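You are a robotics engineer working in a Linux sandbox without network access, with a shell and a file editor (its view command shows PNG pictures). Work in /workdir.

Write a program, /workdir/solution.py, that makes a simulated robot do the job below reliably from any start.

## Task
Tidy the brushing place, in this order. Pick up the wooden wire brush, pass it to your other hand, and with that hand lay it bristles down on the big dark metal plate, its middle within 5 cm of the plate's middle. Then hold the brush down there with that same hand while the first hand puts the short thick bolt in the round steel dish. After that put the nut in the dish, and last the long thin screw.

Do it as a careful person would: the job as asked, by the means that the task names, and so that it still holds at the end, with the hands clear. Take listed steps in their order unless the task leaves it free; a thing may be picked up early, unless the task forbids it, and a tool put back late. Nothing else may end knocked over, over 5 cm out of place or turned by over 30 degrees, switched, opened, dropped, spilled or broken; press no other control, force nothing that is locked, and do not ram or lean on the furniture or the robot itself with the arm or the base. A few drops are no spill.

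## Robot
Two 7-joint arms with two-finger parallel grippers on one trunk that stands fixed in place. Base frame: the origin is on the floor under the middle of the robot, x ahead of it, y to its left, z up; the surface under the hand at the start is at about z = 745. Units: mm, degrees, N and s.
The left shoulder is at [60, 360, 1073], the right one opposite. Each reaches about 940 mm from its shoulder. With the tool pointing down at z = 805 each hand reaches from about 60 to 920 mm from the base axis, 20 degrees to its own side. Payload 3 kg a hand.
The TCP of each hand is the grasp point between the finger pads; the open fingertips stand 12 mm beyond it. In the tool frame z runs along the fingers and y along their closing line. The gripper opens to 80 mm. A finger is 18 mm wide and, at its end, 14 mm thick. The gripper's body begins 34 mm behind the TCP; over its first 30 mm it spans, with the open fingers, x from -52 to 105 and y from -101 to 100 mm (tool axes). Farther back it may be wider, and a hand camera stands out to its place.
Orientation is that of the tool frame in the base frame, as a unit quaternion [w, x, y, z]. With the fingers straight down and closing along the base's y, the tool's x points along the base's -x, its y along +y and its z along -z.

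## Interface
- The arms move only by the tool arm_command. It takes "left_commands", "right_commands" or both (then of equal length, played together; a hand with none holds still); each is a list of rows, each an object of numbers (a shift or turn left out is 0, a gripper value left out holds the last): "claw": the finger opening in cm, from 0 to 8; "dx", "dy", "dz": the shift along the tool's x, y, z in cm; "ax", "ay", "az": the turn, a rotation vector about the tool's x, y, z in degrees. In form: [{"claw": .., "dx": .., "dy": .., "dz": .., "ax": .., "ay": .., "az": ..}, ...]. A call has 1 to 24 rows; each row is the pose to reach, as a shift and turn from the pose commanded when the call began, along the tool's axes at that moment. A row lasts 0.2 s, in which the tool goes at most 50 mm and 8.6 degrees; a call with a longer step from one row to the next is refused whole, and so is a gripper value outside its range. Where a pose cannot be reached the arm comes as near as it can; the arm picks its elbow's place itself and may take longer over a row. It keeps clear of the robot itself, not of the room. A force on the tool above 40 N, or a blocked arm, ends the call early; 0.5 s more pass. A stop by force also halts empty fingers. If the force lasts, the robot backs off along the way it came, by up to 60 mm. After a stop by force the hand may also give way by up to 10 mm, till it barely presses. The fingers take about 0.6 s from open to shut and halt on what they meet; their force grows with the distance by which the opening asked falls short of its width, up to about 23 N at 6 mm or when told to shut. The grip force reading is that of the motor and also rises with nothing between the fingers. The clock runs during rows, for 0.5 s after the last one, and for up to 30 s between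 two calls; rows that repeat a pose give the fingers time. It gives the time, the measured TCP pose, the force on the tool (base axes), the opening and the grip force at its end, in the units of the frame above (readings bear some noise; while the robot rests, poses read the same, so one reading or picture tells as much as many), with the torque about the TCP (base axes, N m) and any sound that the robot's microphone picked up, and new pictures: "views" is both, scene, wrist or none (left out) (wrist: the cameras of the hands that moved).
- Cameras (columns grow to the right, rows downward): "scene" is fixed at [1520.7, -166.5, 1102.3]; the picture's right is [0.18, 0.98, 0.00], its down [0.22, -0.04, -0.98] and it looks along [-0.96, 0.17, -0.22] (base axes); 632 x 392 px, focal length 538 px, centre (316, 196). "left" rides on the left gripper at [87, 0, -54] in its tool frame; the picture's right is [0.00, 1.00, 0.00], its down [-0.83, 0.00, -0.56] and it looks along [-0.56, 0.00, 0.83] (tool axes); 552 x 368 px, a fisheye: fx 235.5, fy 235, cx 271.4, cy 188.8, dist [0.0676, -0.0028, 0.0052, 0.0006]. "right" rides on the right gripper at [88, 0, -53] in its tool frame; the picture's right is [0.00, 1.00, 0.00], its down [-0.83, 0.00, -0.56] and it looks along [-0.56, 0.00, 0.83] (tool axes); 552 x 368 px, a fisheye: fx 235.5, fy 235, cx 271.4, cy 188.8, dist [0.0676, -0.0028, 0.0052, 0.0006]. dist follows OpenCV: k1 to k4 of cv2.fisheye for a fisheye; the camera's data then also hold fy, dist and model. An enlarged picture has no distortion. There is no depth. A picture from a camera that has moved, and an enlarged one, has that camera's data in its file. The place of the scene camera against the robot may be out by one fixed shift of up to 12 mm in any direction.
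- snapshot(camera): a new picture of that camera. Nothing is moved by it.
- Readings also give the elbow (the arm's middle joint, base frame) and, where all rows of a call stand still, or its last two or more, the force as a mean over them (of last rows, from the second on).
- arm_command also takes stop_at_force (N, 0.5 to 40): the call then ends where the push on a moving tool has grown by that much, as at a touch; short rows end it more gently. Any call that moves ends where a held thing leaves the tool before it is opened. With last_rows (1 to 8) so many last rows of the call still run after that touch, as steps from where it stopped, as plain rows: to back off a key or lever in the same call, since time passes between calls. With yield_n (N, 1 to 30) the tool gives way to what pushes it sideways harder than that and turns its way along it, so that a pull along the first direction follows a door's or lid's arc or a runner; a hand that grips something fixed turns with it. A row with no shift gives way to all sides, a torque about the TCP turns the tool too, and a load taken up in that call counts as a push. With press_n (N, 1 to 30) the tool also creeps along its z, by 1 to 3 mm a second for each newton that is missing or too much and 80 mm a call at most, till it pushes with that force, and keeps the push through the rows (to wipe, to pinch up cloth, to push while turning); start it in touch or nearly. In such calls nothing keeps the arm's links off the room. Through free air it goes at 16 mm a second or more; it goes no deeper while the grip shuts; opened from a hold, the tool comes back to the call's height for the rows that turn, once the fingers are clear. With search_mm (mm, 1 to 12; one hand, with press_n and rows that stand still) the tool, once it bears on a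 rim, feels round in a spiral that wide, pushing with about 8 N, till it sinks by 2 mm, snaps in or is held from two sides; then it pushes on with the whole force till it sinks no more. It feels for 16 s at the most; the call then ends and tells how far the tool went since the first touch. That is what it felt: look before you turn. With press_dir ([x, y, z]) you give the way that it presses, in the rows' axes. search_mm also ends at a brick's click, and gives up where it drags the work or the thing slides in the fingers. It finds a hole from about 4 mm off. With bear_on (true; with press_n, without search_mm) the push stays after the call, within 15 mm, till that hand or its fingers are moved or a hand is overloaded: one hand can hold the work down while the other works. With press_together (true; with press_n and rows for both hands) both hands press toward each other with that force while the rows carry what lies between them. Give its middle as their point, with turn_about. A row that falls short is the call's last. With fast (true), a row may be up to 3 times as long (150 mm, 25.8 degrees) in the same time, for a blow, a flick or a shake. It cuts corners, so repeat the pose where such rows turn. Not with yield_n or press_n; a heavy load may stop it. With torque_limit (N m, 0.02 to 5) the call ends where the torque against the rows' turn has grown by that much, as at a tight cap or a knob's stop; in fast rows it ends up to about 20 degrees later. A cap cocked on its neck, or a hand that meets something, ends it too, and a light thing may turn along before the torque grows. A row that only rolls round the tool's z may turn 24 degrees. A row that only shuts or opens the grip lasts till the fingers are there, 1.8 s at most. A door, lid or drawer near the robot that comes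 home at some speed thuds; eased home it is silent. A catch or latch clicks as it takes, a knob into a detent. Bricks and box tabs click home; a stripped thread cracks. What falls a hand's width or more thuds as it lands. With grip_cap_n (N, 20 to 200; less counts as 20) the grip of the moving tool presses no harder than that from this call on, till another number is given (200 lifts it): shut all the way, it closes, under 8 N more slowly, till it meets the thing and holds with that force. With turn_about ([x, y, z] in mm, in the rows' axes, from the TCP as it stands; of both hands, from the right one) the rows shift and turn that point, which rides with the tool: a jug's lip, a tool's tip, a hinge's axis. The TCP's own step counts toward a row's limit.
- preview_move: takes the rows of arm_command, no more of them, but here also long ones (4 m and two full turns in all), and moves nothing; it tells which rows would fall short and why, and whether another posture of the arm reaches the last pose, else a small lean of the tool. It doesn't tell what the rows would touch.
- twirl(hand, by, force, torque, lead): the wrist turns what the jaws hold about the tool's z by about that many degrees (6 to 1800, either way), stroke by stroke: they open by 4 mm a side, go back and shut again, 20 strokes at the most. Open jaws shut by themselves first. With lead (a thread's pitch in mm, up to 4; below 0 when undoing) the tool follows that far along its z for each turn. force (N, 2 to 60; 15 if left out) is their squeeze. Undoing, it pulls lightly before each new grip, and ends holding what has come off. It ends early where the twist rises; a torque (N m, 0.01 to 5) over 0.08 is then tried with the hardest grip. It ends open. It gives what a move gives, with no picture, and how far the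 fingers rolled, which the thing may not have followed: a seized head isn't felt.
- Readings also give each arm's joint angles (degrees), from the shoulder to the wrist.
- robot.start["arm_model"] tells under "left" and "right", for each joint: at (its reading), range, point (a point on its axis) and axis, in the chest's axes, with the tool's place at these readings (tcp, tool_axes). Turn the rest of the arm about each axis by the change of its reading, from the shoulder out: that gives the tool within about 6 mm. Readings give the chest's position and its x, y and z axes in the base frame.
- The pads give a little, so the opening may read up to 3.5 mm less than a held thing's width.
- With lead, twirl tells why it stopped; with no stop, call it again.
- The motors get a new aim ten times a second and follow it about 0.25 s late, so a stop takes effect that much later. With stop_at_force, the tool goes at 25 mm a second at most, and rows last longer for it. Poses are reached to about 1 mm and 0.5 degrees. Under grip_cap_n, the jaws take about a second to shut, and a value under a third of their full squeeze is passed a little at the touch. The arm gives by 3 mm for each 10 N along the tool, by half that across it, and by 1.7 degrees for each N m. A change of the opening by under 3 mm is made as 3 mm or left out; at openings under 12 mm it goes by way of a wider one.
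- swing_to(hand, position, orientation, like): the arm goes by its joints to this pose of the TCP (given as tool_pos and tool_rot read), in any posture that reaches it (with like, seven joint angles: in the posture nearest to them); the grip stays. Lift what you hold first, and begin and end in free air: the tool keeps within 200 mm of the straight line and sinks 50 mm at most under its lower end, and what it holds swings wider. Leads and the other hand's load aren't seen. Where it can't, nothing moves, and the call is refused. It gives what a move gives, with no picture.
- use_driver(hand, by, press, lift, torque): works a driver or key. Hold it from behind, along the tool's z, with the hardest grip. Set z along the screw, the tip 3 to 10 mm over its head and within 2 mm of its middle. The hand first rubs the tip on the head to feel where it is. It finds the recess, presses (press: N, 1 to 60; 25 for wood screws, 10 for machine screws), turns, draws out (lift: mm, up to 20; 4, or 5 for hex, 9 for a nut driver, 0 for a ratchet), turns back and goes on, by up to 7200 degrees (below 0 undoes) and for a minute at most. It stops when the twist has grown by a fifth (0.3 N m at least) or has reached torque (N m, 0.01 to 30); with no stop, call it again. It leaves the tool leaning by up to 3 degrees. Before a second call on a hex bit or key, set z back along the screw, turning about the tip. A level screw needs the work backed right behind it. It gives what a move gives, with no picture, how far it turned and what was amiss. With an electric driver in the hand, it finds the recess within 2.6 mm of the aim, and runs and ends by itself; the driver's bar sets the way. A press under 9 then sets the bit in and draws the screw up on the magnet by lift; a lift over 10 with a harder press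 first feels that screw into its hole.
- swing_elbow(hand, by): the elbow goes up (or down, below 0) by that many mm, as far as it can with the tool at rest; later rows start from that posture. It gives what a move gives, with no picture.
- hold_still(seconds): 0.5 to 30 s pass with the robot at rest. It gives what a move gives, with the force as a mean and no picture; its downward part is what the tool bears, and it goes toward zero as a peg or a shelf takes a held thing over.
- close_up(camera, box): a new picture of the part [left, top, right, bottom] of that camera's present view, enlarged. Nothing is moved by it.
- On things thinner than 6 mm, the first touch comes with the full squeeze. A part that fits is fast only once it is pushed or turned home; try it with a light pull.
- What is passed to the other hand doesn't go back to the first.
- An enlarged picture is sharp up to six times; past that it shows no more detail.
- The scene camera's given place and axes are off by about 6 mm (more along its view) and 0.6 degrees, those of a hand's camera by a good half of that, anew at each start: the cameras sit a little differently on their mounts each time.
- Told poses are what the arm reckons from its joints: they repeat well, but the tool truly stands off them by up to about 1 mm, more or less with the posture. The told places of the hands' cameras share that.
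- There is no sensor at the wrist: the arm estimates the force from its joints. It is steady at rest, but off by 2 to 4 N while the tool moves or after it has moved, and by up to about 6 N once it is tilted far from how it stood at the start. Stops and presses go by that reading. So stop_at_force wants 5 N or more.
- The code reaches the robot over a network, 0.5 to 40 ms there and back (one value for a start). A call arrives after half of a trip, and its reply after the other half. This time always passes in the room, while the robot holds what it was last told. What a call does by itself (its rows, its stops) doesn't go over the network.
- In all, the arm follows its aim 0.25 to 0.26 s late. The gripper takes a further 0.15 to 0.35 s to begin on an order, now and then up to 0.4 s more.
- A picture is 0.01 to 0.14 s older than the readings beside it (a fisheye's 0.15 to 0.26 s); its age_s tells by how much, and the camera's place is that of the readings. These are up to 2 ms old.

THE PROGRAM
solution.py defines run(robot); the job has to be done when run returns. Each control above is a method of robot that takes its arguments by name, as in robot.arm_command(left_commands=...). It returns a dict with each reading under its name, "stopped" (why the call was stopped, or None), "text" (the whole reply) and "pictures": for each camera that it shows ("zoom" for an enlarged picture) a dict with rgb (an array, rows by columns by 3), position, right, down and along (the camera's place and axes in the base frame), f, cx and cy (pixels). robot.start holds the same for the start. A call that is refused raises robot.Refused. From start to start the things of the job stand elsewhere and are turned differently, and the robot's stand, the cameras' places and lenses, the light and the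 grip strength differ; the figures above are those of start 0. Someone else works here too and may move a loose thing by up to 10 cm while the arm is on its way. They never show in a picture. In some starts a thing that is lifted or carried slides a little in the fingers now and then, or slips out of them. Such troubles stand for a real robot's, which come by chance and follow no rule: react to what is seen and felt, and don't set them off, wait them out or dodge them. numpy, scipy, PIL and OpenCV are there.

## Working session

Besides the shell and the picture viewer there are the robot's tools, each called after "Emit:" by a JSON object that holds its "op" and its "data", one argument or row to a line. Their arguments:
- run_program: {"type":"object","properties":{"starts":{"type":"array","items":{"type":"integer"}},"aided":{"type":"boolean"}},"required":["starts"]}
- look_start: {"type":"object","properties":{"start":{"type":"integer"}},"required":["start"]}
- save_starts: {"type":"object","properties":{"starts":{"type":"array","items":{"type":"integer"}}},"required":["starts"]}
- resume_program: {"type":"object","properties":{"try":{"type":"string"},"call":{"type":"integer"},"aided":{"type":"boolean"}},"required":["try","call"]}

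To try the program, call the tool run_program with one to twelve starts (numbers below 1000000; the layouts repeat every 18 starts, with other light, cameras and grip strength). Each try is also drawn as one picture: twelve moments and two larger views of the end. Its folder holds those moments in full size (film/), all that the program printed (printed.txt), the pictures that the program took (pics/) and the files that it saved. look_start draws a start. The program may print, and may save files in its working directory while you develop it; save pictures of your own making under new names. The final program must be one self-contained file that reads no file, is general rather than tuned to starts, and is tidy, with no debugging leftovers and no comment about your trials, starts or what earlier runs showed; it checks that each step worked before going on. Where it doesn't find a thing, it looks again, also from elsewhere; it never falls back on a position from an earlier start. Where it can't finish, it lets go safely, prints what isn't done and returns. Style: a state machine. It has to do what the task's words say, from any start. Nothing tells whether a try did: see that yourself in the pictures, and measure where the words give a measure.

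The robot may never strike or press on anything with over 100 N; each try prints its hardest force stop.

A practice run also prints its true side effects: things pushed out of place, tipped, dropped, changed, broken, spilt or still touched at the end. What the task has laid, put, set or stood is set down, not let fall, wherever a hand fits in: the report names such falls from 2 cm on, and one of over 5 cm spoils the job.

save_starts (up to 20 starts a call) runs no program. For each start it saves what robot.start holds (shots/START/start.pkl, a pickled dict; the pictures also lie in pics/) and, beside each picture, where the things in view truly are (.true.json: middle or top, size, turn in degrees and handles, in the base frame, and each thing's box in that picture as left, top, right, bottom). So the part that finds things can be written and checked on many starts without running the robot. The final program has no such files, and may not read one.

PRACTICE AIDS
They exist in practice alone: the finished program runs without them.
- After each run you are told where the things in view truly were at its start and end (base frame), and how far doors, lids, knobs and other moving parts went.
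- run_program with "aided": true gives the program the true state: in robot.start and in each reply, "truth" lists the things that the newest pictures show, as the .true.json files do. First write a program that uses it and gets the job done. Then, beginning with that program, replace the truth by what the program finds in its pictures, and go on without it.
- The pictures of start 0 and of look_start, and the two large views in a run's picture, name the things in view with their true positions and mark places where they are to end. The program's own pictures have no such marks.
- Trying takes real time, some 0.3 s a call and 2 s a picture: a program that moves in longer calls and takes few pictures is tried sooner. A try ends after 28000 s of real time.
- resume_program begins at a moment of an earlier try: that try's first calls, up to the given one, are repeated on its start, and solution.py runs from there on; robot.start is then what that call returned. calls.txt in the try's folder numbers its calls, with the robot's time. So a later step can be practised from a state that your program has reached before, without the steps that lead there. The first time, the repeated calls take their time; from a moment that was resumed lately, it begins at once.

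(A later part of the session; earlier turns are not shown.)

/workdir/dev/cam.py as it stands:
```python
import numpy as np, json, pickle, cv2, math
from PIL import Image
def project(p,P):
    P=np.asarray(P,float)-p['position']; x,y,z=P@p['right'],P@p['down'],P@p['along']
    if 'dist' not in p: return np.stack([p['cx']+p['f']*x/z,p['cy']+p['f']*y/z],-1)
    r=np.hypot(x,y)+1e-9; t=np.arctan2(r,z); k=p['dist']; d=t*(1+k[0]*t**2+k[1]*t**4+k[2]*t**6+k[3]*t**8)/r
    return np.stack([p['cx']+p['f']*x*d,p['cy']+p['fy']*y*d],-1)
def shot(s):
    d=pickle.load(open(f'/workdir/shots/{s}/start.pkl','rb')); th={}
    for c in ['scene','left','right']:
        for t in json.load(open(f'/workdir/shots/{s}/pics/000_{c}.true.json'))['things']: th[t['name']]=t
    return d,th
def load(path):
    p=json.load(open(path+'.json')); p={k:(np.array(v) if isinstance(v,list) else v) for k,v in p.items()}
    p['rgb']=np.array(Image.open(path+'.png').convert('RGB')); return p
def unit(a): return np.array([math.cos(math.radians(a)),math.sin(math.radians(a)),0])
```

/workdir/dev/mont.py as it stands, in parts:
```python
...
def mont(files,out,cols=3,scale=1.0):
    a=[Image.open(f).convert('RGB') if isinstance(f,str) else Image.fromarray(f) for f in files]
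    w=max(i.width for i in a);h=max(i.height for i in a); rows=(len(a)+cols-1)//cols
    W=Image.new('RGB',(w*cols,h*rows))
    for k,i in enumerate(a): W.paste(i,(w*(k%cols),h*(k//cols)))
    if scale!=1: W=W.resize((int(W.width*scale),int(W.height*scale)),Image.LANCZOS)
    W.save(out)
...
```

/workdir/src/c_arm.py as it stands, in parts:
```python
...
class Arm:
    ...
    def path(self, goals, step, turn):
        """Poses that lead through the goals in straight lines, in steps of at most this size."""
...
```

```bash
cd /workdir && cat src/e_job.py; cat dev/tail.py dev/build.sh dev/lib.py
```

```text
# ------------------------------------------------------------------ planning

def head_grip(end, lean=None, roll=0.0):
    """A hand on one end of the brush's head, leaning away from the other, in the brush's frame."""
    heading, usual_lean = (180, 14) if end < BALANCE else (0, 20)
    return Pose([end, 0, 0], tool_axes(heading, usual_lean if lean is None else lean, roll))


def plan_head_grip(hand, bench):
    """The easiest grip on the brush's head, if the hand reaches one."""
    leans = {NECK: (14, 12, 16), TIP: (20, 17, 23, 26)}
    options = [(2 * rank + abs(roll), bench[BRUSH] @ head_grip(end, lean, roll))
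               for end in leans for rank, lean in enumerate(leans[end]) for roll in range(-12, 13, 3)]
    points = hand_points(BRUSH_OPENING)
    return hand.easiest(options, lambda pose: bench.is_free(pose.place(points), 3))


def handle_grips(bench, leans):
    """Pairs (cost, pose) of the grips on the handle's end that meet nothing."""
    brush, points = bench[BRUSH], hand_points(BRUSH_OPENING)
    place = brush.place([HANDLE, 0, 0])
    place[2] = max(place[2], bench.floor(place, 30) + 15)
    grips = [(lean, Pose(place, tool_axes(brush.heading + turn, lean)))
             for turn in (180, 0) for lean in leans]
    return [(lean, grip) for lean, grip in grips if bench.is_free(grip.place(points), 1)]


def plan_twist(bench, grip, way):
    """Poses that roll the brush by its handle while its head stays down, and that then let it sink.

    The hand cannot lie flat on the bench, so the handle rises as it turns. For the way down the
    hand is open and turns back about its lower finger, on which the handle rests.
    """
    brush = bench[BRUSH]
    yaw, _, roll = brush.angles
    nose = Pose([BRISTLES[0][1], 0, 0], LEVEL)
    hold, shut, opened = (brush @ nose).inverse() @ grip, hand_points(20), hand_points(FULL_OPENING)
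    rolling = []
    for turn in way * np.linspace(6, 73, 12):
        place = (brush @ nose).p - along(yaw + 90) * math.radians(turn) * 24
        poses = (bench.grounded(Pose(place, axes(yaw, pitch, roll + turn)) @ nose.inverse()) @ nose @ hold
                 for pitch in range(4, 35))
        rolling.append(next((pose for pose in poses if bench.is_free(pose.place(shut), 6)), None))
        if rolling[-1] is None:
            return None
    pad = Pose([0, math.copysign(FULL_OPENING / 2, -rolling[-1].R[2, 1]), 0], LEVEL)
    lower, sinking = rolling[-1] @ pad, []
    for turn in way * np.linspace(6, 36, 6):
        R = axes(yaw, 0, -turn) @ axes(-yaw) @ lower.R
        poses = (Pose(at_height(lower.p, BENCH_Z + z), R) @ pad.inverse() for z in range(10, 300, 2))
        sinking.append(next(pose for pose in poses if bench.is_free(pose.place(opened), 5)))
    return rolling, sinking


def plan_press(hand, brush):
    """The pose in which the shut fingertips stand on the back of the brush's head, if in reach."""
    options = []
    for place, turn, lean in itertools.product((60, 45, 30), (0, 180), range(0, 25, 6)):
        top = brush.place([place, 0, WOOD_HALF_THICKNESS])
        pose = Pose(top, tool_axes(brush.heading + turn, lean)).backed(12)
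        options.append((lean + (60 - place) / 3, standing_on(pose, top[2])))
    return hand.easiest(options)


def plan_lay(hand, bench, hold):
    """The pose in which the hand stands the brush on the plate's middle and can then press it."""
    middle = bench[PLATE].p
    options = [(nearer, bench.grounded(Pose(middle - along(hand.bearing(middle)) * nearer, axes(yaw))) @ hold)
               for yaw in range(0, 360, 10) for nearer in (0, 10, 20)]
    options = [(cost + abs(wrapped(pose.heading - hand.outward)) / 6, pose) for cost, pose in options]
    return hand.easiest(options, lambda pose: plan_press(hand, pose @ hold.inverse()) is not None)


def plan_pinch(hand, bench, part):
    """The pose in which the open fingers stand on the bench on both sides of a small part."""
    place, points = bench[part], hand_points(part.thickness + 16)
    turns = range(0, 360, 15 if part is NUT else 180)
    shifts = [shift for shift in (0, -10, 10, -20, 20) if abs(shift) < part.length / 3]
    options = [(lean + abs(shift), standing_on(
        Pose(place.place([shift, 0, 0]), tool_axes(place.heading + turn, lean)).backed(8), BENCH_Z))
        for turn in turns for shift in shifts for lean in range(0, 25, 6)]
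    return hand.easiest(options, lambda pose: bench.clearance(pose.place(points), but=part) > 2)


def plan_in_dish(hand, dish, place, z, hold=(0, 0, 0)):
    """The pose that brings a point of the hand over this place, with the fingertips at a height."""
    bearing = hand.bearing(dish.p)
    options = []
    for lean, nearer in itertools.product(range(0, 31, 3), (0, 7, 14, 20)):
        R = tool_axes(bearing + 180, lean)
        options.append((lean + nearer / 4, standing_on(Pose(place - along(bearing) * nearer - R @ hold, R), z)))
    pose = hand.easiest(options)
    if pose is None:
        raise Stuck("the dish is out of reach")
    return pose


# ------------------------------------------------------------------- the job

State = enum.Enum("State", """SURVEY FIND_BRUSH TURN_UP DRAW_NEARER GRIP_BRUSH PASS_BRUSH LAY_BRUSH
                              CHECK_BRUSH HOLD_DOWN FIND_PART NUDGE_DISH GRIP_PART PUT_PART CHECK_PART
                              RELEASE RECOVER DONE""")


class Job:
    """The state machine: each state is a method of the same name that returns the next state."""

    def __init__(self, robot):
        link = Link(robot)
        self.first, self.second = Hand(link, "right"), Hand(link, "left")
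        self.bench = Bench()
        self.hold = None  # the holding hand's pose in the frame of what it holds
        self.passed = self.laid = self.pressing = False
        self.parts_left = list(PARTS)
        self.dish_home = self.contents = None

    def run(self):
        state, tries = State.SURVEY, collections.Counter()
        while state is not State.DONE:
            attempt = state, self.passed, len(self.parts_left)
            tries[attempt] += 1
            if tries[attempt] > MOST_TRIES:
                raise Stuck(f"{state.name} was tried {MOST_TRIES} times")
            try:
                state = getattr(self, state.name.lower())()
            except Trouble as trouble:
                print(f"{state.name}: {trouble}")
                state = State.RECOVER

    def not_done(self):
        steps = [("passing the brush", self.passed), ("laying the brush on the plate", self.laid)]
        steps += [(f"putting the {part.name} in the dish", part not in self.parts_left) for part in PARTS]
        return [step for step, done in steps if not done]

    # ---- shared actions

    @property
    def brush_hand(self):
        return self.second if self.passed else self.first

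    def locate(self, hand, thing):
        """See a thing from close by: where it was last seen or, failing that, after a search."""
        places = [np.array([x, 0, BENCH_Z]) + along(hand.outward) * y
                  for y in (180, -60, 420) for x in (620, 400, 840)]
        looks = [(place, SEARCH_DISTANCE) for place in places]
        if thing in self.bench:
            last = self.bench[thing].p
            looks.sort(key=lambda look: level_distance(look[0], last))
            looks[:0] = [(last, thing.look_distance), (last, SEARCH_DISTANCE)]
        for place, distance in looks:
            for _ in range(3):
                if self.pressing and level_distance(place, self.second.pose.p) < 150:
                    break
                view = hand.look_at(place, distance)
                found = view and spot(thing, view, self.bench)
                if not found:
                    break
                if distance == thing.look_distance and level_distance(found.p, place) < 40:
                    return found
                place, distance = found.p, thing.look_distance
        raise Stuck(f"the {thing.name} was not found")

    def approach_brush(self, hand, pose):
        """Hover before a pose on the brush and give it corrected by one more look from there."""
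        brush = self.bench[BRUSH]
        hand.travel(pose.backed(45), BRUSH_OPENING)
        seen = find_brush_near(hand.view(), brush)
        if seen is None:
            raise Trouble("the brush is no longer where it was seen")
        self.bench[BRUSH] = seen
        corrected = seen @ brush.inverse() @ pose
        return corrected if hand.spare(corrected) > 0 else pose

    def shut_on(self, hand, grip, least, most):
        """Move the open fingers in along their length, shut them and check what they hold."""
        hand.move(grip.backed(25), step=15)
        hand.move(grip, stop_at_force=TOUCH_N + 2)
        hand.set_opening(0)
        if not (hand.holding and least < hand.opening < most):
            hand.set_opening(BRUSH_OPENING)
            raise Trouble(f"the {hand.side} hand missed the brush")

    def carry_brush(self, hand, goal):
        """Carry the brush level to above the goal, no higher than the things on the way need."""
        brush = hand.pose @ self.hold.inverse()
        level = Pose(brush.p, axes(brush.heading))
        for z in BENCH_Z + np.array([75, 95]):
            stops = [level.raised_to(z) @ self.hold, goal.raised_to(z) @ self.hold]
            brushes = [pose @ self.hold.inverse() for pose in hand.path(stops, 25, 6)]
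            if all(self.bench.is_free(brush.place(BRUSH_POINTS), 18) for brush in brushes if brush.p[2] > z - 3):
                break
        try:
            hand.carry(*stops)
        finally:
            self.bench[BRUSH] = hand.pose @ self.hold.inverse()

    def let_go(self):
        """Put back whatever is held, and lift the hands off the bench."""
        for hand in (self.second, self.first):
            if hand is self.second and self.pressing:
                continue
            if hand.holding and not (hand is self.second and self.first.holding):
                hand.put_back()
            if hand.opening < 40:
                hand.set_opening(hand.opening + 16)
            if hand.pose.p[2] < TRAVEL_Z:
                hand.follow(hand.path([hand.pose.raised_to(TRAVEL_Z)], 15, 5))

    # ---- the brush

    def survey(self):
        """Find the plate and the dish; the hand on the dish's side goes first."""
        hands = [self.first, self.second]
        for thing in (PLATE, DISH, BRUSH, BOLT):
            for hand in hands:
                spot(thing, hand.last_view, self.bench)
        for hand in hands:
            hand.park()
        for thing, usual in ((PLATE, self.second), (DISH, self.first)):
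            hand = usual if thing not in self.bench else min(
                hands, key=lambda hand: level_distance(hand.shoulder, self.bench[thing].p))
            self.locate(hand, thing)
        self.dish_home = self.bench[DISH].p
        if self.bench[DISH].p[1] > self.bench[PLATE].p[1]:
            self.first, self.second = sorted(hands, key=lambda hand: -hand.outward)
        self.second.park()
        return State.FIND_BRUSH

    def find_brush(self):
        self.laid = False
        (self.first if self.passed else self.second).park()
        brush = self.locate(self.brush_hand, BRUSH)
        spot(BOLT, self.brush_hand.last_view, self.bench)
        return State.GRIP_BRUSH if brush.R[2, 2] > 0.8 else State.TURN_UP

    def turn_up(self):
        """Give a toppled brush a quarter turn, the short way to its bristles if the arm can."""
        hand = self.brush_hand
        short_way = -1 if self.bench[BRUSH].angles[2] > 0 else 1
        for way, (_, grip) in itertools.product((short_way, -short_way), handle_grips(self.bench, (0,))):
            twist = plan_twist(self.bench, grip, way)
            if twist and hand.spare(grip) > 0 and hand.reaches(grip, *twist[0], *twist[1]):
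                break
        else:
            return State.DRAW_NEARER
        rolling, sinking = twist
        self.approach_brush(hand, grip)
        self.shut_on(hand, grip, 9, 27)
        hand.move(*rolling, step=12, turn=4)
        hand.command([{"claw": opening / 10} for opening in range(24, 81, 8)])
        aside = hand.pose.R[:, 2] * [-30, -30, 0]
        hand.move(*sinking, sinking[-1].shifted(aside), sinking[-1].shifted(aside + 90 * UP), step=8, turn=3)
        return State.FIND_BRUSH

    def draw_nearer(self):
        """Pull the brush by its handle to where the arm has more room."""
        hand = self.brush_hand
        grip = hand.easiest(handle_grips(self.bench, range(0, 36, 5)))
        if grip is None:
            raise Stuck("the brush is out of reach")
        handle = self.bench[BRUSH].place([HANDLE, 0, 0])
        pull = at_height(hand.shoulder + along(hand.bearing(PASS_PLACE)) * 550 - handle, 0)
        grip = self.approach_brush(hand, grip)
        self.shut_on(hand, grip, 9, 27)
        hand.move(grip.shifted(normalized(pull) * 80 + UP * 3), step=8)
        hand.set_opening(BRUSH_OPENING)
        self.bench[BRUSH] = self.bench[BRUSH].shifted(hand.pose.p - grip.p)
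        return State.FIND_BRUSH

    def grip_brush(self):
        hand = self.brush_hand
        grip = plan_head_grip(hand, self.bench)
        if grip is None:
            return State.DRAW_NEARER
        self.shut_on(hand, self.approach_brush(hand, grip), HEAD_WIDTH - 5, HEAD_WIDTH + 4)
        self.hold, hand.picked_at = self.bench[BRUSH].inverse() @ hand.pose, hand.pose
        return State.LAY_BRUSH if self.passed else State.PASS_BRUSH

    def pass_brush(self):
        """Hold the brush across in front of the robot; the other hand takes the head's free end."""
        giver, taker = self.first, self.second
        held, free = (NECK, TIP) if self.hold.p[0] < BALANCE else (TIP, NECK)
        across = Pose(PASS_PLACE, axes(giver.outward - head_grip(held).heading))
        self.carry_brush(giver, across @ Pose([-(NECK + TIP) / 2, 0, 0], LEVEL))

        beside = self.bench[BRUSH].place([free, 0, 100]) - [110, 0, 0]
        taker.travel(Pose(beside, tool_axes(taker.outward)), FULL_OPENING)
        brush = find_held_brush(taker.view(), self.bench[BRUSH], held, free)
        if brush is None or not giver.holding:
            raise Trouble(f"the brush is not seen in the {giver.side} hand")
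        grip = brush @ head_grip(free)
        taker.move(grip.backed(60), opening=BRUSH_OPENING)
        self.shut_on(taker, grip, HEAD_WIDTH - 5, HEAD_WIDTH + 4)

        self.passed, self.hold, taker.picked_at = True, brush.inverse() @ taker.pose, None
        giver.set_opening(BRUSH_OPENING)
        giver.move(giver.pose.backed(60), step=15)
        giver.park()
        if not taker.holding:
            raise Trouble(f"the {taker.side} hand lost the brush")
        return State.LAY_BRUSH

    def lay_brush(self):
        hand = self.second
        contact = plan_lay(hand, self.bench, self.hold)
        if contact is None:
            raise Stuck("the plate is out of reach")
        self.carry_brush(hand, contact @ self.hold.inverse())
        above = hand.touch(contact, early=9, late=12)
        if above is None or above > 20 or not hand.holding:
            raise Trouble("the brush did not meet the plate")
        hand.set_opening(BRUSH_OPENING)
        hand.move(hand.pose.backed(50), step=15)
        self.laid = True
        return State.CHECK_BRUSH

    def check_brush(self):
        plate, brush = self.locate(self.second, PLATE), self.locate(self.second, BRUSH)
        if brush.R[2, 2] < 0.98 or level_distance(brush.p, plate.p) > CENTRED:
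            print("The brush does not stand in the plate's middle.")
            return State.FIND_BRUSH
        if BOLT in self.parts_left:
            return State.HOLD_DOWN
        self.second.park()
        return State.FIND_PART if self.parts_left else State.DONE

    def hold_down(self):
        hand = self.second
        contact = plan_press(hand, self.bench[BRUSH])
        if contact is None:
            return State.FIND_BRUSH
        contact = self.approach_brush(hand, contact)
        hand.move(contact.shifted(UP * 20), opening=0)
        hand.set_opening(0)
        above = hand.touch(contact, early=5, late=6)
        if above is None or above > 8:
            raise Trouble("the fingers did not meet the brush's back")
        self.pressing = True
        self.keep_pressing()
        return State.FIND_PART

    def keep_pressing(self):
        """See to it that the brush is pressed down, if this is the time for that."""
        hand = self.second
        if self.pressing and hand.upward_force < HOLD_N - 4:
            hand.command([{}] * 5, press_n=HOLD_N, press_dir=(-UP @ hand.pose.R).tolist(), bear_on=True)
            if hand.upward_force < HOLD_N / 2 or hand.pose.p[2] < self.bench[BRUSH].p[2] + 8:
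                self.pressing = False
                raise Trouble("the brush is not held down")

    def release(self):
        self.pressing = False
        self.second.move(self.second.pose.shifted(UP * 30), step=8)
        self.second.park()
        return State.FIND_PART

    # ---- the small parts

    def find_part(self):
        hand, part = self.first, self.parts_left[0]
        if self.contents is None:
            self.contents = self.look_in_dish()
        self.locate(hand, part)
        return State.GRIP_PART

    def look_in_dish(self):
        dish = self.locate(self.first, DISH)
        return dish_contents(self.first.last_view, dish)

    def nudge_dish(self):
        """Push the dish from within, a little way off a part that lies under its rim."""
        hand, dish, part = self.first, self.bench[DISH], self.parts_left[0]
        away = normalized(at_height(dish.p - self.bench[part].p, 0))
        room = 44 - level_distance(dish.p, self.dish_home)
        if level_distance(dish.p, self.bench[part].p) > DISH_RADIUS + 50 or room < 10:
            raise Stuck(f"the {part.name} cannot be gripped where it lies")
        end = plan_in_dish(hand, dish, dish.p + away * (55 + min(room, 30)), DISH_RIM_Z - 12)
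        start = Pose(at_height(dish.p + away * 30, end.p[2]), end.R)
        hand.travel(start.raised_to(TRAVEL_Z), opening=0)
        hand.move(start, end, step=6, stop_at_force=TOUCH_N + 5)
        hand.move(end.shifted(-15 * away), step=8)
        self.contents = None
        return State.FIND_PART

    def grip_part(self):
        hand, part = self.first, self.parts_left[0]
        place, pinch = self.bench[part], plan_pinch(hand, self.bench, part)
        if pinch is None:
            return State.NUDGE_DISH
        hand.travel(pinch.shifted(UP * 40), opening=45)
        seen = spot(part, hand.view(), self.bench)
        if seen is None or level_distance(seen.p, place.p) > 10:
            raise Trouble(f"the {part.name} is no longer where it was seen")
        pinch = plan_pinch(hand, self.bench, part) or pinch
        self.keep_pressing()
        hand.move(pinch.shifted(UP * 20), opening=part.thickness + 16)
        above = hand.touch(pinch, early=3, late=5)
        if above is None or above > 4:
            raise Trouble(f"the fingers did not reach the bench beside the {part.name}")
        hand.move(hand.pose.shifted(UP))
        hand.set_opening(0)
        if not (hand.holding and abs(hand.opening - part.thickness) < 4):
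            hand.set_opening(hand.opening + 16)
            raise Trouble(f"the {part.name} was missed")
        self.hold, hand.picked_at = seen.inverse() @ hand.pose, hand.pose
        return State.PUT_PART

    def put_part(self):
        hand, part = self.first, self.parts_left[0]
        try:
            hand.carry(standing_on(hand.pose, DISH_RIM_Z + 8))
            for _ in range(3):
                dish = self.bench[DISH]
                place = dish.p + along(hand.bearing(dish.p) + 90) * 28 * part.dish_side
                contact = plan_in_dish(hand, dish, place, DISH_FLOOR_Z, self.hold.inverse().p)
                hand.carry(standing_on(contact, DISH_RIM_Z + 8))
                seen = find_dish(hand.view(), self.bench)
                if seen and level_distance(seen.p, dish.p) < 10:
                    break
                self.locate(hand, DISH)
            self.keep_pressing()
            above = hand.touch(contact, early=7, late=6)
            if above is None or above > 16:
                raise Trouble("the fingers did not reach the dish's floor")
        finally:
            self.bench[part] = Pose(at_height(hand.pose.p, BENCH_Z), LEVEL)
        hand.set_opening(hand.opening + 10)
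        hand.move(hand.pose.shifted(UP * 30), step=10)
        return State.CHECK_PART

    def check_part(self):
        """The part is in the dish once the dish shows something black that it did not show before."""
        before, self.contents = self.contents, self.look_in_dish()
        if before is None or (self.contents & ~grown(before, 3)).sum() < 50:
            return State.FIND_PART
        self.bench.pop(self.parts_left.pop(0))
        if self.pressing:
            return State.RELEASE
        return State.FIND_PART if self.parts_left else State.CHECK_BRUSH

    def recover(self):
        """Let go, and take the job up again where it stands."""
        self.let_go()
        if self.dish_home is None:
            return State.SURVEY
        if not self.laid:
            return State.FIND_BRUSH
        if not self.parts_left or BOLT in self.parts_left and not self.pressing:
            return State.CHECK_BRUSH
        return State.CHECK_PART


def run(robot):
    job = Job(robot)
    try:
        job.run()
    except Stuck as reason:
        job.pressing = False
        with contextlib.suppress(Trouble):
            job.let_go()
            job.first.park()
            job.second.park()
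        print(f"Stopped because {reason}. Not done: {', '.join(job.not_done()) or 'the last check'}.")
    else:
        print("The brush stands on the plate; the bolt, the nut and the screw lie in the dish.")


# ======== development logging
DEBUG={}
_LOG=open('log.txt','w')
np.set_printoptions(precision=1,suppress=True,linewidth=200)
def log(*a): _LOG.write(' '.join(str(x) for x in a)+'\n'); _LOG.flush()
NAMES={PLATE:'cast plate',DISH:'steel parts dish',BRUSH:'wire brush',BOLT:'short bolt',NUT:'steel nut',SCREW:'75 mm screw'}
TRUTH={}; LINK=[]
def true_brush():
    t=TRUTH['wire brush']; c=np.array(t['centre']); h=np.array(t['handles'][0]); d=c-h
    if t['tilt']<45:
        pitch=math.degrees(math.asin(np.clip((h[2]-c[2]-13)/76,-1,1))); R=axes(t['yaw'],pitch,0)
    else:
        u=along(t['yaw']); R=axes(t['yaw'],0,np.sign(d@np.cross(UP,u))*t['tilt'])
    return Pose(c+13*R[:,2],R)
def err(thing,p):
    t=TRUTH.get(NAMES[thing])
    if p is None: return 'NONE'
    s=f'{p.p} {p.angles}'
    if t is None: return s
    if thing is BRUSH:
        e=true_brush().inverse()@p; return s+f' ERR {e.p} {e.angles} tilt {t["tilt"]}'
    return s+f' ERR {(p.p-t["centre"])[:2]}'
_call=Link.call
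def call(self,control,**kw):
    r=_call(self,control,**kw); LINK[:]=[self]
    for t in r.get('truth',[]): TRUTH[t['name']]=t
    if r.get('stopped'): log('     stop:',r['stopped'][:90],'F',r['left_wrist_force'],r['right_wrist_force'])
    if r.get('sound'): log('     sound:',r['sound'])
    return r
Link.call=call
_spot=spot
def spot(thing,view,bench):
    DEBUG.clear(); p=_spot(thing,view,bench); x=''
    if 'grey' in DEBUG: x=f'{DEBUG["grey"]:.2f}'
    if 'brush' in DEBUG: x=f'{DEBUG["brush"][0]:.2f} {sorted(DEBUG["brush"][1])[::-1][:2]}'
    log('   spot',thing.name,err(thing,p),x); return p
def wrap(name,thing,key):
    f=globals()[name]
    def g(*a):
        p=f(*a); d=DEBUG.get(key); log('  ',name,err(thing,p),round(float(d[0] if isinstance(d,tuple) else d or 0),2)); return p
    globals()[name]=g
wrap('find_brush_near',BRUSH,'near'); wrap('find_held_brush',BRUSH,'held'); wrap('find_dish',DISH,'grey')
_dc=dish_contents
def dish_contents(v,d):
    m=_dc(v,d); log('   contents',m.sum(),[int(c.sum()) for c,_,_ in DEBUG['contents'].patches(m,10)]); return m
_touch=Arm.touch
def touch(self,*a,**k):
    r=_touch(self,*a,**k); log('   touch',self.side,None if r is None else round(r,1),self.pose.p,'w',self.opening); return r
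Arm.touch=touch
def wrap_state(name):
    f=getattr(Job,name)
    def g(self):
        r=self.first.link.readings; log(f"{r['t']:.0f}s",name.upper(),'wR',r['right_grip_width'],'wL',r['left_grip_width'],'FL',r['left_wrist_force'],'brush',*( [TRUTH['wire brush'][k] for k in('centre','yaw','tilt')] if 'wire brush' in TRUTH else []))
        try: return f(self)
        except (Trouble,Stuck) as e: log('  !!',type(e).__name__,e); raise
    setattr(Job,name,g)
for _s in State:
    if _s is not State.DONE: wrap_state(_s.name.lower())
_run=run
def run(robot):
    for t in robot.start.get('truth',[]): TRUTH[t['name']]=t
    _run(robot)
#!/bin/bash
# build.sh [dev files...]: with no argument the final program
cd /workdir
if [ $# -eq 0 ]; then cat src/[a-e]_*.py | grep -v 'DEBUG\[' > solution.py; else cat src/[a-e]_*.py "$@" > solution.py; fi
python3 -m py_compile solution.py && wc -l solution.py
import sys,glob,json,pickle
sys.path.insert(0,'/workdir/dev')
DEBUG={}
for _f in sorted(glob.glob('/workdir/src/[a-e]_*.py')): exec(compile(open(_f).read(),_f,'exec'))
from cam import shot,load
from mont import mont
np.set_printoptions(precision=1,suppress=True,linewidth=170)
def hand_of(d,c):
    w,x,y,z=d[c+'_tool_rot']; return Pose(d[c+'_tool_pos'],Rotation.from_quat([x,y,z,w]).as_matrix())
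def arrays(p): return {k:(np.array(v) if isinstance(v,(list,tuple)) else v) for k,v in p.items()}
def calib(d,c):
    v=View(arrays(d['pictures'][c]),hand_of(d,c),80); return v.mount_error(),v.bench_tone()
def start_view(s,c,cache={}):
    d,th=shot(s)
    try: cal=pickle.load(open(f'/tmp/cal_{s}_{c}.pkl','rb'))
    except FileNotFoundError: cal=calib(d,c); pickle.dump(cal,open(f'/tmp/cal_{s}_{c}.pkl','wb'))
    return View(arrays(d['pictures'][c]),hand_of(d,c),80,*cal),th,cal
def hand_from_pic(p,d,c):
    p0=arrays(d['pictures'][c]); h0=hand_of(d,c)
    F=lambda q: Pose(q['position'],np.column_stack([q['right'],q['down'],q['along']]))
    return F(p)@F(p0).inverse()@h0
def run_view(folder,name,opening):
    s=int(folder.split('start')[1]); c=name.split('_')[1]; p=load(f'{folder}/pics/{name}'); d,_=shot(s)
    return View(p,hand_from_pic(p,d,c),opening,*start_view(s,c)[2])
def overlay(v):
    im=v.picture['rgb'].copy(); e=cv2.Canny(v.clear*255,50,100)>0; im[e]=(255,0,0); return im
def show_match(match,brush):
    t=match.chart; im=np.clip(np.exp(t.tones)*170,0,255).astype(np.uint8); c=match.drawn(brush)
    a=im.copy(); a[~t.seen]//=3
    for val,col in((1,(255,255,0)),(2,(0,255,255))): a[cv2.Canny((c==val).astype(np.uint8)*255,50,100)>0]=col
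    b=np.zeros_like(im); b[...,0]=t.wood*255; b[...,2]=np.clip(t.roughness*255/0.044,0,255); b[...,1]=(match.bristle_gain>0)*120
    return np.hstack([a,b])
```

```bash
cd /workdir && cat runs/011_start3/log.txt | cut -c1-200; ls runs/011_start3/pics | grep png | tr '\n' ' '; cat dev/mont.py
```

```text
0s SURVEY wR 80.2 wL 80.2 FL [0.0, 0.0, 0.0] brush [789.0, -88.0, 765.0] -171.0 0
   spot plate NONE 0.50
   spot plate [535.1 221.7 761. ] [78.  0.  0.] ERR [ 1.1 -2.3] 0.66
   find_dish [ 588.5 -410.3  787. ] [0. 0. 0.] ERR [-3.5 -0.3] 0.98
   spot dish [ 588.5 -410.3  787. ] [0. 0. 0.] ERR [-3.5 -0.3] 0.98
   find_dish [ 588.4 -413.2  787. ] [0. 0. 0.] ERR [-3.6 -3.2] 0.6
   spot dish [ 588.4 -413.2  787. ] [0. 0. 0.] ERR [-3.6 -3.2] 0.60
   spot brush [781.3 -94.7 778. ] [-171.2    0.     0. ] ERR [8.6 5.4 0. ] [-0.2  0.   0. ] tilt 0 0.91 [5817, 3997]
   spot brush [781.7 -88.9 778. ] [-172.2    0.     0. ] ERR [ 7.3 -0.3  0. ] [-1.2  0.   0. ] tilt 0 0.91 [8164, 5722]
   spot bolt [ 569.8 -170.6  749. ] [178.1   0.    0. ] ERR [-2.2 -0.6] 
   spot bolt [ 568.1 -172.7  749. ] [-177.9    0.     0. ] ERR [-3.9 -2.7] 
   spot plate [530.1 221.5 761. ] [78.  0.  0.] ERR [-3.9 -2.5] 0.97
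   find_dish [ 590.3 -409.4  787. ] [0. 0. 0.] ERR [-1.7  0.6] 0.99
   spot dish [ 590.3 -409.4  787. ] [0. 0. 0.] ERR [-1.7  0.6] 0.99
15s FIND_BRUSH wR 80.2 wL 80.2 FL [2.6, 0.8, 2.6] brush [789.0, -88.0, 765.0] -171.0 0
   spot brush [786.  -88.7 778. ] [-171.1    0.     0. ] ERR [3.1 0.2 0. ] [-0.1  0.   0. ] tilt 0 0.98 [6829, 4759]
   spot bolt NONE 
20s GRIP_BRUSH wR 80.2 wL 80.2 FL [1.1, -0.9, 1.3] brush [789.0, -88.0, 765.0] -171.0 0
   find_brush_near [782.7 -89.5 778. ] [-171.9    0.     0. ] ERR [6.5 0.5 0. ] [-0.9  0.   0. ] tilt 0 0.9
28s PASS_BRUSH wR 29.6 wL 80.2 FL [1.2, -0.6, 3.3] brush [789.0, -88.0, 765.0] -172.0 0
   find_held_brush [599.7  63.6 814.2] [-90.1   2.3   0.1] ERR [-1.6  0.7 -5.8] [-0.1  2.3  0.1] tilt 0 0.94
48s LAY_BRUSH wR 55.5 wL 29.6 FL [-0.5, 0.6, 1.4] brush [600.0, 62.0, 806.0] -90.0 0
     stop: stopped in row 18 (left hand): the force on the tool changed by as much as was asked; the  F [0.7, 0.3, 2.7] [1.6, -0.3, -1.7]
   touch left -5.0 [530.6 210.5 788.2] w 29.6
57s CHECK_BRUSH wR 55.5 wL 55.9 FL [0.6, -0.3, 1.8] brush [530.0, 218.0, 781.0] -89.0 0
   spot plate [531.3 223.9 761. ] [78.  0.  0.] ERR [-2.7 -0.1] 0.92
   spot brush [525.4 216.6 794. ] [-89.8   0.    0. ] ERR [ 1.3 -4.6  0. ] [-0.8  0.   0. ] tilt 0 0.95 [7612, 5768]
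63s HOLD_DOWN wR 55.5 wL 79.8 FL [1.7, -1.4, 1.0] brush [530.0, 218.0, 781.0] -89.0 0
   find_brush_near [529.9 225.6 794. ] [-89.8   0.    0. ] ERR [-7.6  0.1  0. ] [-0.8  0.   0. ] tilt 0 0.94
     stop: stopped in row 13 (left hand): the force on the tool changed by as much as was asked; the  F [1.3, -0.4, 1.5] [1.7, -2.8, 0.4]
   touch left -3.6 [530.  166.  809.4] w 0.0
75s FIND_PART wR 55.5 wL 0.0 FL [0.5, 2.0, 9.8] brush [531.0, 218.0, 781.0] -89.0 0
   find_dish [ 590.  -410.4  787. ] [0. 0. 0.] ERR [-2.  -0.4] 0.98
   spot dish [ 590.  -410.4  787. ] [0. 0. 0.] ERR [-2.  -0.4] 0.98
   contents 0 []
   spot bolt [ 570.7 -169.8  749. ] [178.8   0.    0. ] ERR [-1.3  0.2] 
81s GRIP_PART wR 79.4 wL 0.0 FL [-2.3, -0.1, 12.8] brush [531.0, 217.0, 781.0] -89.0 0
   spot bolt [ 570.8 -169.6  749. ] [179.8   0.    0. ] ERR [-1.2  0.4] 
     stop: stopped in row 8 (right hand): the force on the tool changed by as much as was asked; the  F [-1.7, -0.3, 12.3] [1.8, -0.9, 0.1]
   touch right 0.4 [ 570.5 -169.7  757.4] w 23.6
89s PUT_PART wR 6.1 wL 0.0 FL [-1.9, -0.3, 12.2] brush [531.0, 217.0, 781.0] -89.0 0
   find_dish NONE 0.5
   find_dish [ 589.5 -409.3  787. ] [0. 0. 0.] ERR [-2.5  0.7] 0.98
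   spot dish [ 589.5 -409.3  787. ] [0. 0. 0.] ERR [-2.5  0.7] 0.98
   find_dish NONE 0.5
   find_dish [ 590. -410.  787.] [0. 0. 0.] ERR [-2. -0.] 0.99
   spot dish [ 590. -410.  787.] [0. 0. 0.] ERR [-2. -0.] 0.99
   find_dish NONE 0.5
   find_dish [ 591.3 -409.6  787. ] [0. 0. 0.] ERR [-0.7  0.4] 0.98
   spot dish [ 591.3 -409.6  787. ] [0. 0. 0.] ERR [-0.7  0.4] 0.98
     stop: stopped in row 20 (right hand): the force on the tool changed by as much as was asked; the F [-1.8, -0.3, 12.3] [1.9, -1.1, -0.7]
   touch right 0.9 [ 593.2 -382.4  771.9] w 6.1
121s CHECK_PART wR 16.0 wL 0.0 FL [-2.2, -0.3, 12.7] brush [531.0, 217.0, 781.0] -89.0 0
   find_dish [ 590.4 -409.5  787. ] [0. 0. 0.] ERR [-1.6  0.5] 0.99
   spot dish [ 590.4 -409.5  787. ] [0. 0. 0.] ERR [-1.6  0.5] 0.99
   contents 182 [182]
123s RELEASE wR 79.8 wL 0.0 FL [-2.1, -0.4, 12.5] brush [531.0, 217.0, 781.0] -89.0 0
128s FIND_PART wR 79.8 wL 0.0 FL [0.1, -1.5, 1.4] brush [531.0, 217.0, 781.0] -89.0 0
   spot nut [390.  -86.8 749. ] [55.8  0.   0. ] ERR [-2.  -0.8] 
132s GRIP_PART wR 79.8 wL 0.0 FL [0.0, -1.3, -0.7] brush [531.0, 217.0, 781.0] -89.0 0
   spot nut [389.2 -88.2 749. ] [56.6  0.   0. ] ERR [-2.8 -2.2] 
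     stop: stopped in row 9 (right hand): the force on the tool passed its limit at 40 N (the reading F [1.0, -0.6, 1.5] [2.0, -0.6, -1.0]
   touch right 0.5 [389.3 -87.8 757.5] w 30.0
142s PUT_PART wR 13.7 wL 0.0 FL [1.0, -0.6, 1.5] brush [531.0, 217.0, 781.0] -89.0 0
   find_dish [ 590.2 -410.5  787. ] [0. 0. 0.] ERR [-1.8 -0.5] 0.69
     stop: stopped in row 14 (right hand): the force on the tool changed by as much as was asked; the F [1.9, -1.7, -0.4] [1.5, -0.7, 0.6]
   touch right 1.2 [ 588.6 -437.8  772.2] w 13.7
153s CHECK_PART wR 23.6 wL 0.0 FL [2.0, -1.6, -0.2] brush [531.0, 217.0, 781.0] -89.0 0
   find_dish [ 590.2 -410.6  787. ] [0. 0. 0.] ERR [-1.8 -0.6] 0.97
   spot dish [ 590.2 -410.6  787. ] [0. 0. 0.] ERR [-1.8 -0.6] 0.97
   contents 175 [170]
157s FIND_PART wR 79.4 wL 0.0 FL [0.1, -1.4, 0.1] brush [531.0, 217.0, 781.0] -89.0 0
   spot nut NONE 
   spot nut NONE 
   spot nut NONE 
   spot nut NONE 
   spot nut NONE 
   spot nut NONE 
   spot nut NONE 
   spot nut NONE 
   spot nut NONE 
   spot nut NONE 
   spot nut NONE 
  !! Stuck the nut was not found
000_left.png 000_right.png 000_scene.png 006_left.png 010_right.png 016_right.png 020_right.png 028_left.png 047_left.png 050_left.png 054_left.png 062_right.png 066_right.png 069_right.png 079_right.png 083_right.png 086_right.png 090_right.png 093_right.png 097_right.png 105_right.png 112_right.png 115_right.png 125_right.png 132_right.png 135_right.png 138_right.png 142_right.png 145_right.png 148_right.png 152_right.png 155_right.png 159_right.png 162_right.png 165_right.png 169_right.png import sys
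from PIL import Image
def mont(files,out,cols=3,scale=1.0):
    a=[Image.open(f).convert('RGB') if isinstance(f,str) else Image.fromarray(f) for f in files]
    w=max(i.width for i in a);h=max(i.height for i in a); rows=(len(a)+cols-1)//cols
    W=Image.new('RGB',(w*cols,h*rows))
    for k,i in enumerate(a): W.paste(i,(w*(k%cols),h*(k//cols)))
    if scale!=1: W=W.resize((int(W.width*scale),int(W.height*scale)),Image.LANCZOS)
    W.save(out)
if __name__=='__main__':
    d=sys.argv[1]; mont([f'{d}/pics/{n}.png' for n in sys.argv[2:]],'/tmp/v.png')
```

```bash
cd /workdir && cat runs/011_start0/log.txt | cut -c1-200; ls runs/011_start0/pics | grep png | tr '\n' ' '
```

```text
0s SURVEY wR 79.9 wL 79.9 FL [0.0, 0.0, 0.0] brush [671.0, 36.0, 765.0] 22.0 0
   spot plate NONE 0.50
   spot plate [537.5 381.5 761. ] [102.   0.   0.] ERR [-1.5 -1.5] 0.63
   find_dish [ 745.8 -240.1  787. ] [0. 0. 0.] ERR [-2.2  0.9] 0.96
   spot dish [ 745.8 -240.1  787. ] [0. 0. 0.] ERR [-2.2  0.9] 0.96
   find_dish [ 745.8 -240.5  787. ] [0. 0. 0.] ERR [-2.2  0.5] 0.97
   spot dish [ 745.8 -240.5  787. ] [0. 0. 0.] ERR [-2.2  0.5] 0.97
   spot brush [668.4  32.9 778. ] [21.5  0.   0. ] ERR [-3.6 -1.9  0. ] [-0.5  0.   0. ] tilt 0 0.92 [7859, 6121]
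   spot brush [665.5  36.5 778. ] [23.1  0.   0. ] ERR [-4.9  2.6  0. ] [1.1 0.  0. ] tilt 0 0.91 [7779, 5632]
   spot bolt [620.7 -69.6 749. ] [178.3   0.    0. ] ERR [-1.3  0.4] 
   spot bolt [621.1 -69.8 749. ] [-178.    0.    0.] ERR [-0.9  0.2] 
   spot plate [538.5 381.5 761. ] [102.   0.   0.] ERR [-0.5 -1.5] 0.89
   find_dish [ 745.9 -241.1  787. ] [0. 0. 0.] ERR [-2.1 -0.1] 0.97
   spot dish [ 745.9 -241.1  787. ] [0. 0. 0.] ERR [-2.1 -0.1] 0.97
15s FIND_BRUSH wR 79.9 wL 79.9 FL [0.3, -0.3, -0.4] brush [671.0, 36.0, 765.0] 22.0 0
   spot brush [669.4  35.5 778. ] [22.3  0.   0. ] ERR [-1.6  0.1  0. ] [0.3 0.  0. ] tilt 0 0.97 [6669, 4613]
   spot bolt [621.8 -69.5 749. ] [-179.8    0.     0. ] ERR [-0.2  0.5] 
21s GRIP_BRUSH wR 79.9 wL 79.9 FL [0.1, -0.1, -0.4] brush [671.0, 36.0, 765.0] 22.0 0
   find_brush_near [673.4  37.  778. ] [22.2  0.   0. ] ERR [ 2.6 -0.   0. ] [0.2 0.  0. ] tilt 0 0.94
29s PASS_BRUSH wR 29.9 wL 79.9 FL [0.7, -0.2, 2.4] brush [672.0, 35.0, 765.0] 22.0 0
   find_held_brush [600.3 -58.4 812. ] [90.   1.9  0.1] ERR [ 0.5 -0.3 -9. ] [0.  0.3 0.1] tilt 2 0.94
48s LAY_BRUSH wR 55.8 wL 29.9 FL [-0.1, 0.1, 1.2] brush [600.0, -59.0, 807.0] 90.0 2
     stop: stopped in row 20 (left hand): the force on the tool changed by as much as was asked; the  F [0.4, 0.1, 0.3] [0.2, 0.7, -0.7]
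   touch left -7.8 [538.6 482.6 786.1] w 29.9
59s CHECK_BRUSH wR 55.8 wL 56.1 FL [-0.1, -0.4, -0.8] brush [539.0, 381.0, 781.0] 90.0 0
   spot plate [536.3 380.9 761. ] [102.   0.   0.] ERR [-2.7 -2.1] 0.84
   spot brush [536.7 380.5 794. ] [90.4  0.   0. ] ERR [-0.5  2.3  0. ] [0.4 0.  0. ] tilt 0 0.94 [7648, 5623]
66s HOLD_DOWN wR 55.8 wL 79.9 FL [1.7, -2.3, -0.4] brush [539.0, 381.0, 781.0] 90.0 0
   find_brush_near [537.7 382.8 794. ] [90.  0.  0.] ERR [1.8 1.3 0. ] [0. 0. 0.] tilt 0 0.95
   touch left None [538.3 442.3 806.6] w 0.0
  !! Trouble the fingers did not meet the brush's back
76s RECOVER wR 55.8 wL 0.0 FL [-0.3, -1.6, -0.2] brush [490.0, 420.0, 781.0] 88.0 0
79s CHECK_BRUSH wR 55.8 wL 16.0 FL [1.3, -0.3, 0.0] brush [490.0, 420.0, 781.0] 88.0 0
   spot plate [539.5 380.8 761. ] [102.   0.   0.] ERR [ 0.5 -2.2] 0.84
   spot brush [488.1 418.5 794. ] [87.8  0.   0. ] ERR [-1.5  1.8  0. ] [-0.2  0.   0. ] tilt 0 0.97 [7497, 5340]
   spot brush [487.4 418.6 794. ] [88.2  0.   0. ] ERR [-1.4  2.5  0. ] [0.2 0.  0. ] tilt 0 0.93 [7698, 5846]
88s FIND_BRUSH wR 55.8 wL 79.9 FL [0.1, -1.5, 1.4] brush [490.0, 420.0, 781.0] 88.0 0
   spot brush [486.9 419.  794. ] [88.2  0.   0. ] ERR [-1.1  3.   0. ] [0.2 0.  0. ] tilt 0 0.92 [7692, 5836]
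   spot bolt [620.3 -69.7 749. ] [-178.    0.    0.] ERR [-1.7  0.3] 
91s GRIP_BRUSH wR 55.8 wL 79.9 FL [0.6, -2.0, 1.4] brush [490.0, 420.0, 781.0] 88.0 0
   find_brush_near [490.1 424.8 794. ] [88.3  0.   0. ] ERR [4.8 0.1 0. ] [0.3 0.  0. ] tilt 0 0.91
100s LAY_BRUSH wR 55.8 wL 29.6 FL [-0.5, 0.8, -0.3] brush [490.0, 420.0, 781.0] 88.0 0
     stop: stopped in row 14 (left hand): the force on the tool changed by as much as was asked; the  F [-0.3, -1.9, 0.2] [0.5, -0.1, 2.1]
   touch left -0.2 [539.4 482.2 793.9] w 29.6
108s CHECK_BRUSH wR 55.8 wL 55.8 FL [0.1, 0.3, -0.3] brush [539.0, 376.0, 781.0] 90.0 0
   spot plate [538.7 380.7 761. ] [102.   0.   0.] ERR [-0.3 -2.3] 0.84
   spot brush [537.  375.8 794. ] [90.  0.  0.] ERR [-0.2  2.   0. ] [-0.  0.  0.] tilt 0 0.94 [7606, 5631]
115s HOLD_DOWN wR 55.8 wL 79.6 FL [0.7, -2.2, 1.8] brush [539.0, 376.0, 781.0] 90.0 0
   find_brush_near [538.8 377.6 794. ] [89.9  0.   0. ] ERR [1.6 0.2 0. ] [-0.1  0.   0. ] tilt 0 0.95
   touch left None [539.  438.1 809.2] w 0.0
  !! Trouble the fingers did not meet the brush's back
125s RECOVER wR 55.8 wL 0.0 FL [0.2, -1.7, 5.0] brush [539.0, 376.0, 781.0] 90.0 0
128s CHECK_BRUSH wR 55.8 wL 16.0 FL [-0.4, -0.4, -0.9] brush [539.0, 376.0, 781.0] 90.0 0
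   spot plate [537.5 385.1 761. ] [102.   0.   0.] ERR [-1.5  2.1] 0.84
   spot brush [536.6 375.4 794. ] [90.3  0.   0. ] ERR [-0.6  2.4  0. ] [0.3 0.  0. ] tilt 0 0.93 [7682, 5760]
135s HOLD_DOWN wR 55.8 wL 79.6 FL [0.7, -0.9, -0.1] brush [539.0, 376.0, 781.0] 90.0 0
   find_brush_near [538.9 377.9 794. ] [90.  0.  0.] ERR [1.9 0.1 0. ] [0. 0. 0.] tilt 0 0.96
     stop: stopped in row 13 (left hand): the force on the tool changed by as much as was asked; the  F [-0.1, 0.6, 1.2] [0.0, 0.8, -0.9]
   touch left -3.9 [539.2 437.9 809.1] w 0.0
147s FIND_PART wR 55.8 wL 0.0 FL [-2.0, -0.2, 12.9] brush [540.0, 376.0, 781.0] 90.0 0
   find_dish [ 747.1 -241.3  787. ] [0. 0. 0.] ERR [-0.9 -0.3] 0.98
   spot dish [ 747.1 -241.3  787. ] [0. 0. 0.] ERR [-0.9 -0.3] 0.98
   contents 0 []
   spot bolt [622.1 -70.  749. ] [179.   0.   0.] ERR [0.1 0. ] 
154s GRIP_PART wR 79.9 wL 0.0 FL [-2.0, -0.7, 12.1] brush [540.0, 376.0, 781.0] 90.0 0
   spot bolt [622.  -69.6 749. ] [-180.    0.    0.] ERR [0.  0.4] 
     stop: stopped in row 9 (right hand): the force on the tool changed by as much as was asked; the  F [-2.0, -0.6, 12.1] [-0.3, -0.8, 1.6]
   touch right 1.1 [621.7 -69.9 758.1] w 23.8
163s PUT_PART wR 6.1 wL 0.0 FL [-1.7, -0.8, 11.6] brush [540.0, 376.0, 781.0] 90.0 0
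   find_dish [ 747.6 -240.2  787. ] [0. 0. 0.] ERR [-0.4  0.8] 0.74
     stop: stopped in row 13 (right hand): the force on the tool changed by as much as was asked; the F [-2.1, -0.6, 11.8] [1.2, -0.3, 1.3]
   touch right 3.3 [ 743.9 -213.4  774.3] w 6.1
173s CHECK_PART wR 16.0 wL 0.0 FL [-2.4, -0.6, 12.1] brush [540.0, 376.0, 781.0] 90.0 0
   find_dish [ 746.3 -239.9  787. ] [0. 0. 0.] ERR [-1.7  1.1] 0.96
   spot dish [ 746.3 -239.9  787. ] [0. 0. 0.] ERR [-1.7  1.1] 0.96
   contents 141 [141]
176s RELEASE wR 79.9 wL 0.0 FL [-2.3, -0.6, 11.8] brush [540.0, 376.0, 781.0] 90.0 0
181s FIND_PART wR 79.9 wL 0.0 FL [1.2, -0.5, -0.4] brush [540.0, 376.0, 781.0] 90.0 0
   spot nut NONE 
   spot nut NONE 
   spot nut NONE 
   spot nut NONE 
   spot nut NONE 
   spot nut [ 407.3 -299.8  749. ] [130.6   0.    0. ] ERR [-0.7  0.2] 
   spot nut [ 407.2 -300.4  749. ] [-175.7    0.     0. ] ERR [-0.8 -0.4] 
203s GRIP_PART wR 79.9 wL 0.0 FL [1.1, -1.8, -0.3] brush [540.0, 376.0, 781.0] 90.0 0
   spot nut [ 407.8 -301.3  749. ] [-140.3    0.     0. ] ERR [-0.2 -1.3] 
     stop: stopped in row 8 (right hand): the force on the tool changed by as much as was asked; the  F [2.7, -2.2, 1.2] [-0.1, -1.3, 2.7]
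   touch right 0.7 [ 406.6 -301.4  757.7] w 29.9
212s PUT_PART wR 13.6 wL 0.0 FL [2.6, -2.2, 1.2] brush [540.0, 376.0, 781.0] 90.0 0
   find_dish [ 746.4 -240.3  787. ] [0. 0. 0.] ERR [-1.6  0.7] 0.72
     stop: stopped in row 15 (right hand): the force on the tool changed by as much as was asked; the F [1.3, -0.9, -0.1] [0.9, 0.0, 0.7]
   touch right 1.5 [ 752.2 -268.2  772.5] w 12.2
225s CHECK_PART wR 22.4 wL 0.0 FL [0.9, -0.8, 0.0] brush [540.0, 376.0, 781.0] 90.0 0
   find_dish [ 747.6 -241.6  787. ] [0. 0. 0.] ERR [-0.4 -0.6] 0.96
   spot dish [ 747.6 -241.6  787. ] [0. 0. 0.] ERR [-0.4 -0.6] 0.96
   contents 259 [137, 122]
227s FIND_PART wR 79.9 wL 0.0 FL [1.5, -2.1, -0.5] brush [540.0, 376.0, 781.0] 90.0 0
   spot screw [ 538.  -129.9  749. ] [179.5   0.    0. ] ERR [-0.   0.1] 
231s GRIP_PART wR 79.9 wL 0.0 FL [2.0, -1.2, -1.5] brush [540.0, 376.0, 781.0] 90.0 0
   spot screw [ 537.  -129.8  749. ] [179.6   0.    0. ] ERR [-1.   0.2] 
     stop: stopped in row 10 (right hand): the force on the tool changed by as much as was asked; the F [2.8, -0.2, 0.4] [0.1, 0.2, 1.6]
   touch right 0.8 [ 536.7 -129.9  757.8] w 21.1
240s PUT_PART wR 4.1 wL 0.0 FL [2.8, -0.5, 0.6] brush [540.0, 376.0, 781.0] 90.0 0
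   find_dish [ 747.2 -240.5  787. ] [0. 0. 0.] ERR [-0.8  0.5] 0.73
     stop: stopped in row 16 (right hand): the force on the tool changed by as much as was asked; the F [0.9, 0.3, 0.5] [0.6, 0.5, 0.4]
   touch right 1.9 [ 748.2 -241.9  772.9] w 4.1
251s CHECK_PART wR 14.3 wL 0.0 FL [0.8, 0.2, 0.6] brush [540.0, 376.0, 781.0] 90.0 0
   find_dish [ 748.3 -241.2  787. ] [0. 0. 0.] ERR [ 0.3 -0.2] 0.96
   spot dish [ 748.3 -241.2  787. ] [0. 0. 0.] ERR [ 0.3 -0.2] 0.96
   contents 350 [125, 111, 41, 32, 30]
253s CHECK_BRUSH wR 79.9 wL 0.0 FL [0.3, -0.8, 1.3] brush [540.0, 376.0, 781.0] 90.0 0
   spot plate [539.9 381.1 761. ] [102.   0.   0.] ERR [ 0.9 -1.9] 0.84
   spot brush [537.6 375.4 794. ] [90.3  0.   0. ] ERR [-0.6  2.4  0. ] [0.3 0.  0. ] tilt 0 0.93 [7690, 5770]
000_left.png 000_right.png 000_scene.png 006_left.png 010_right.png 016_right.png 019_right.png 028_left.png 047_left.png 050_left.png 054_left.png 064_left.png 067_left.png 071_left.png 075_left.png 079_left.png 092_left.png 095_left.png 099_left.png 108_left.png 112_left.png 115_left.png 124_right.png 127_right.png 130_right.png 140_right.png 146_right.png 152_right.png 155_right.png 159_right.png 162_right.png 165_right.png 169_right.png 172_right.png 175_right.png 184_right.png 191_right.png 194_right.png 198_right.png 206_right.png 213_right.png 216_left.png 219_left.png 
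```

```bash
cd /workdir && python3 - <<'E'
import sys; sys.path.insert(0,'dev')
from mont import mont
mont([f'runs/011_start3/pics/{n}.png' for n in ('062_right','079_right','105_right','125_right','132_right')]+[f'runs/011_start0/pics/213_right.png'],'/tmp/v.png')
E
```

```text
(no output)
```

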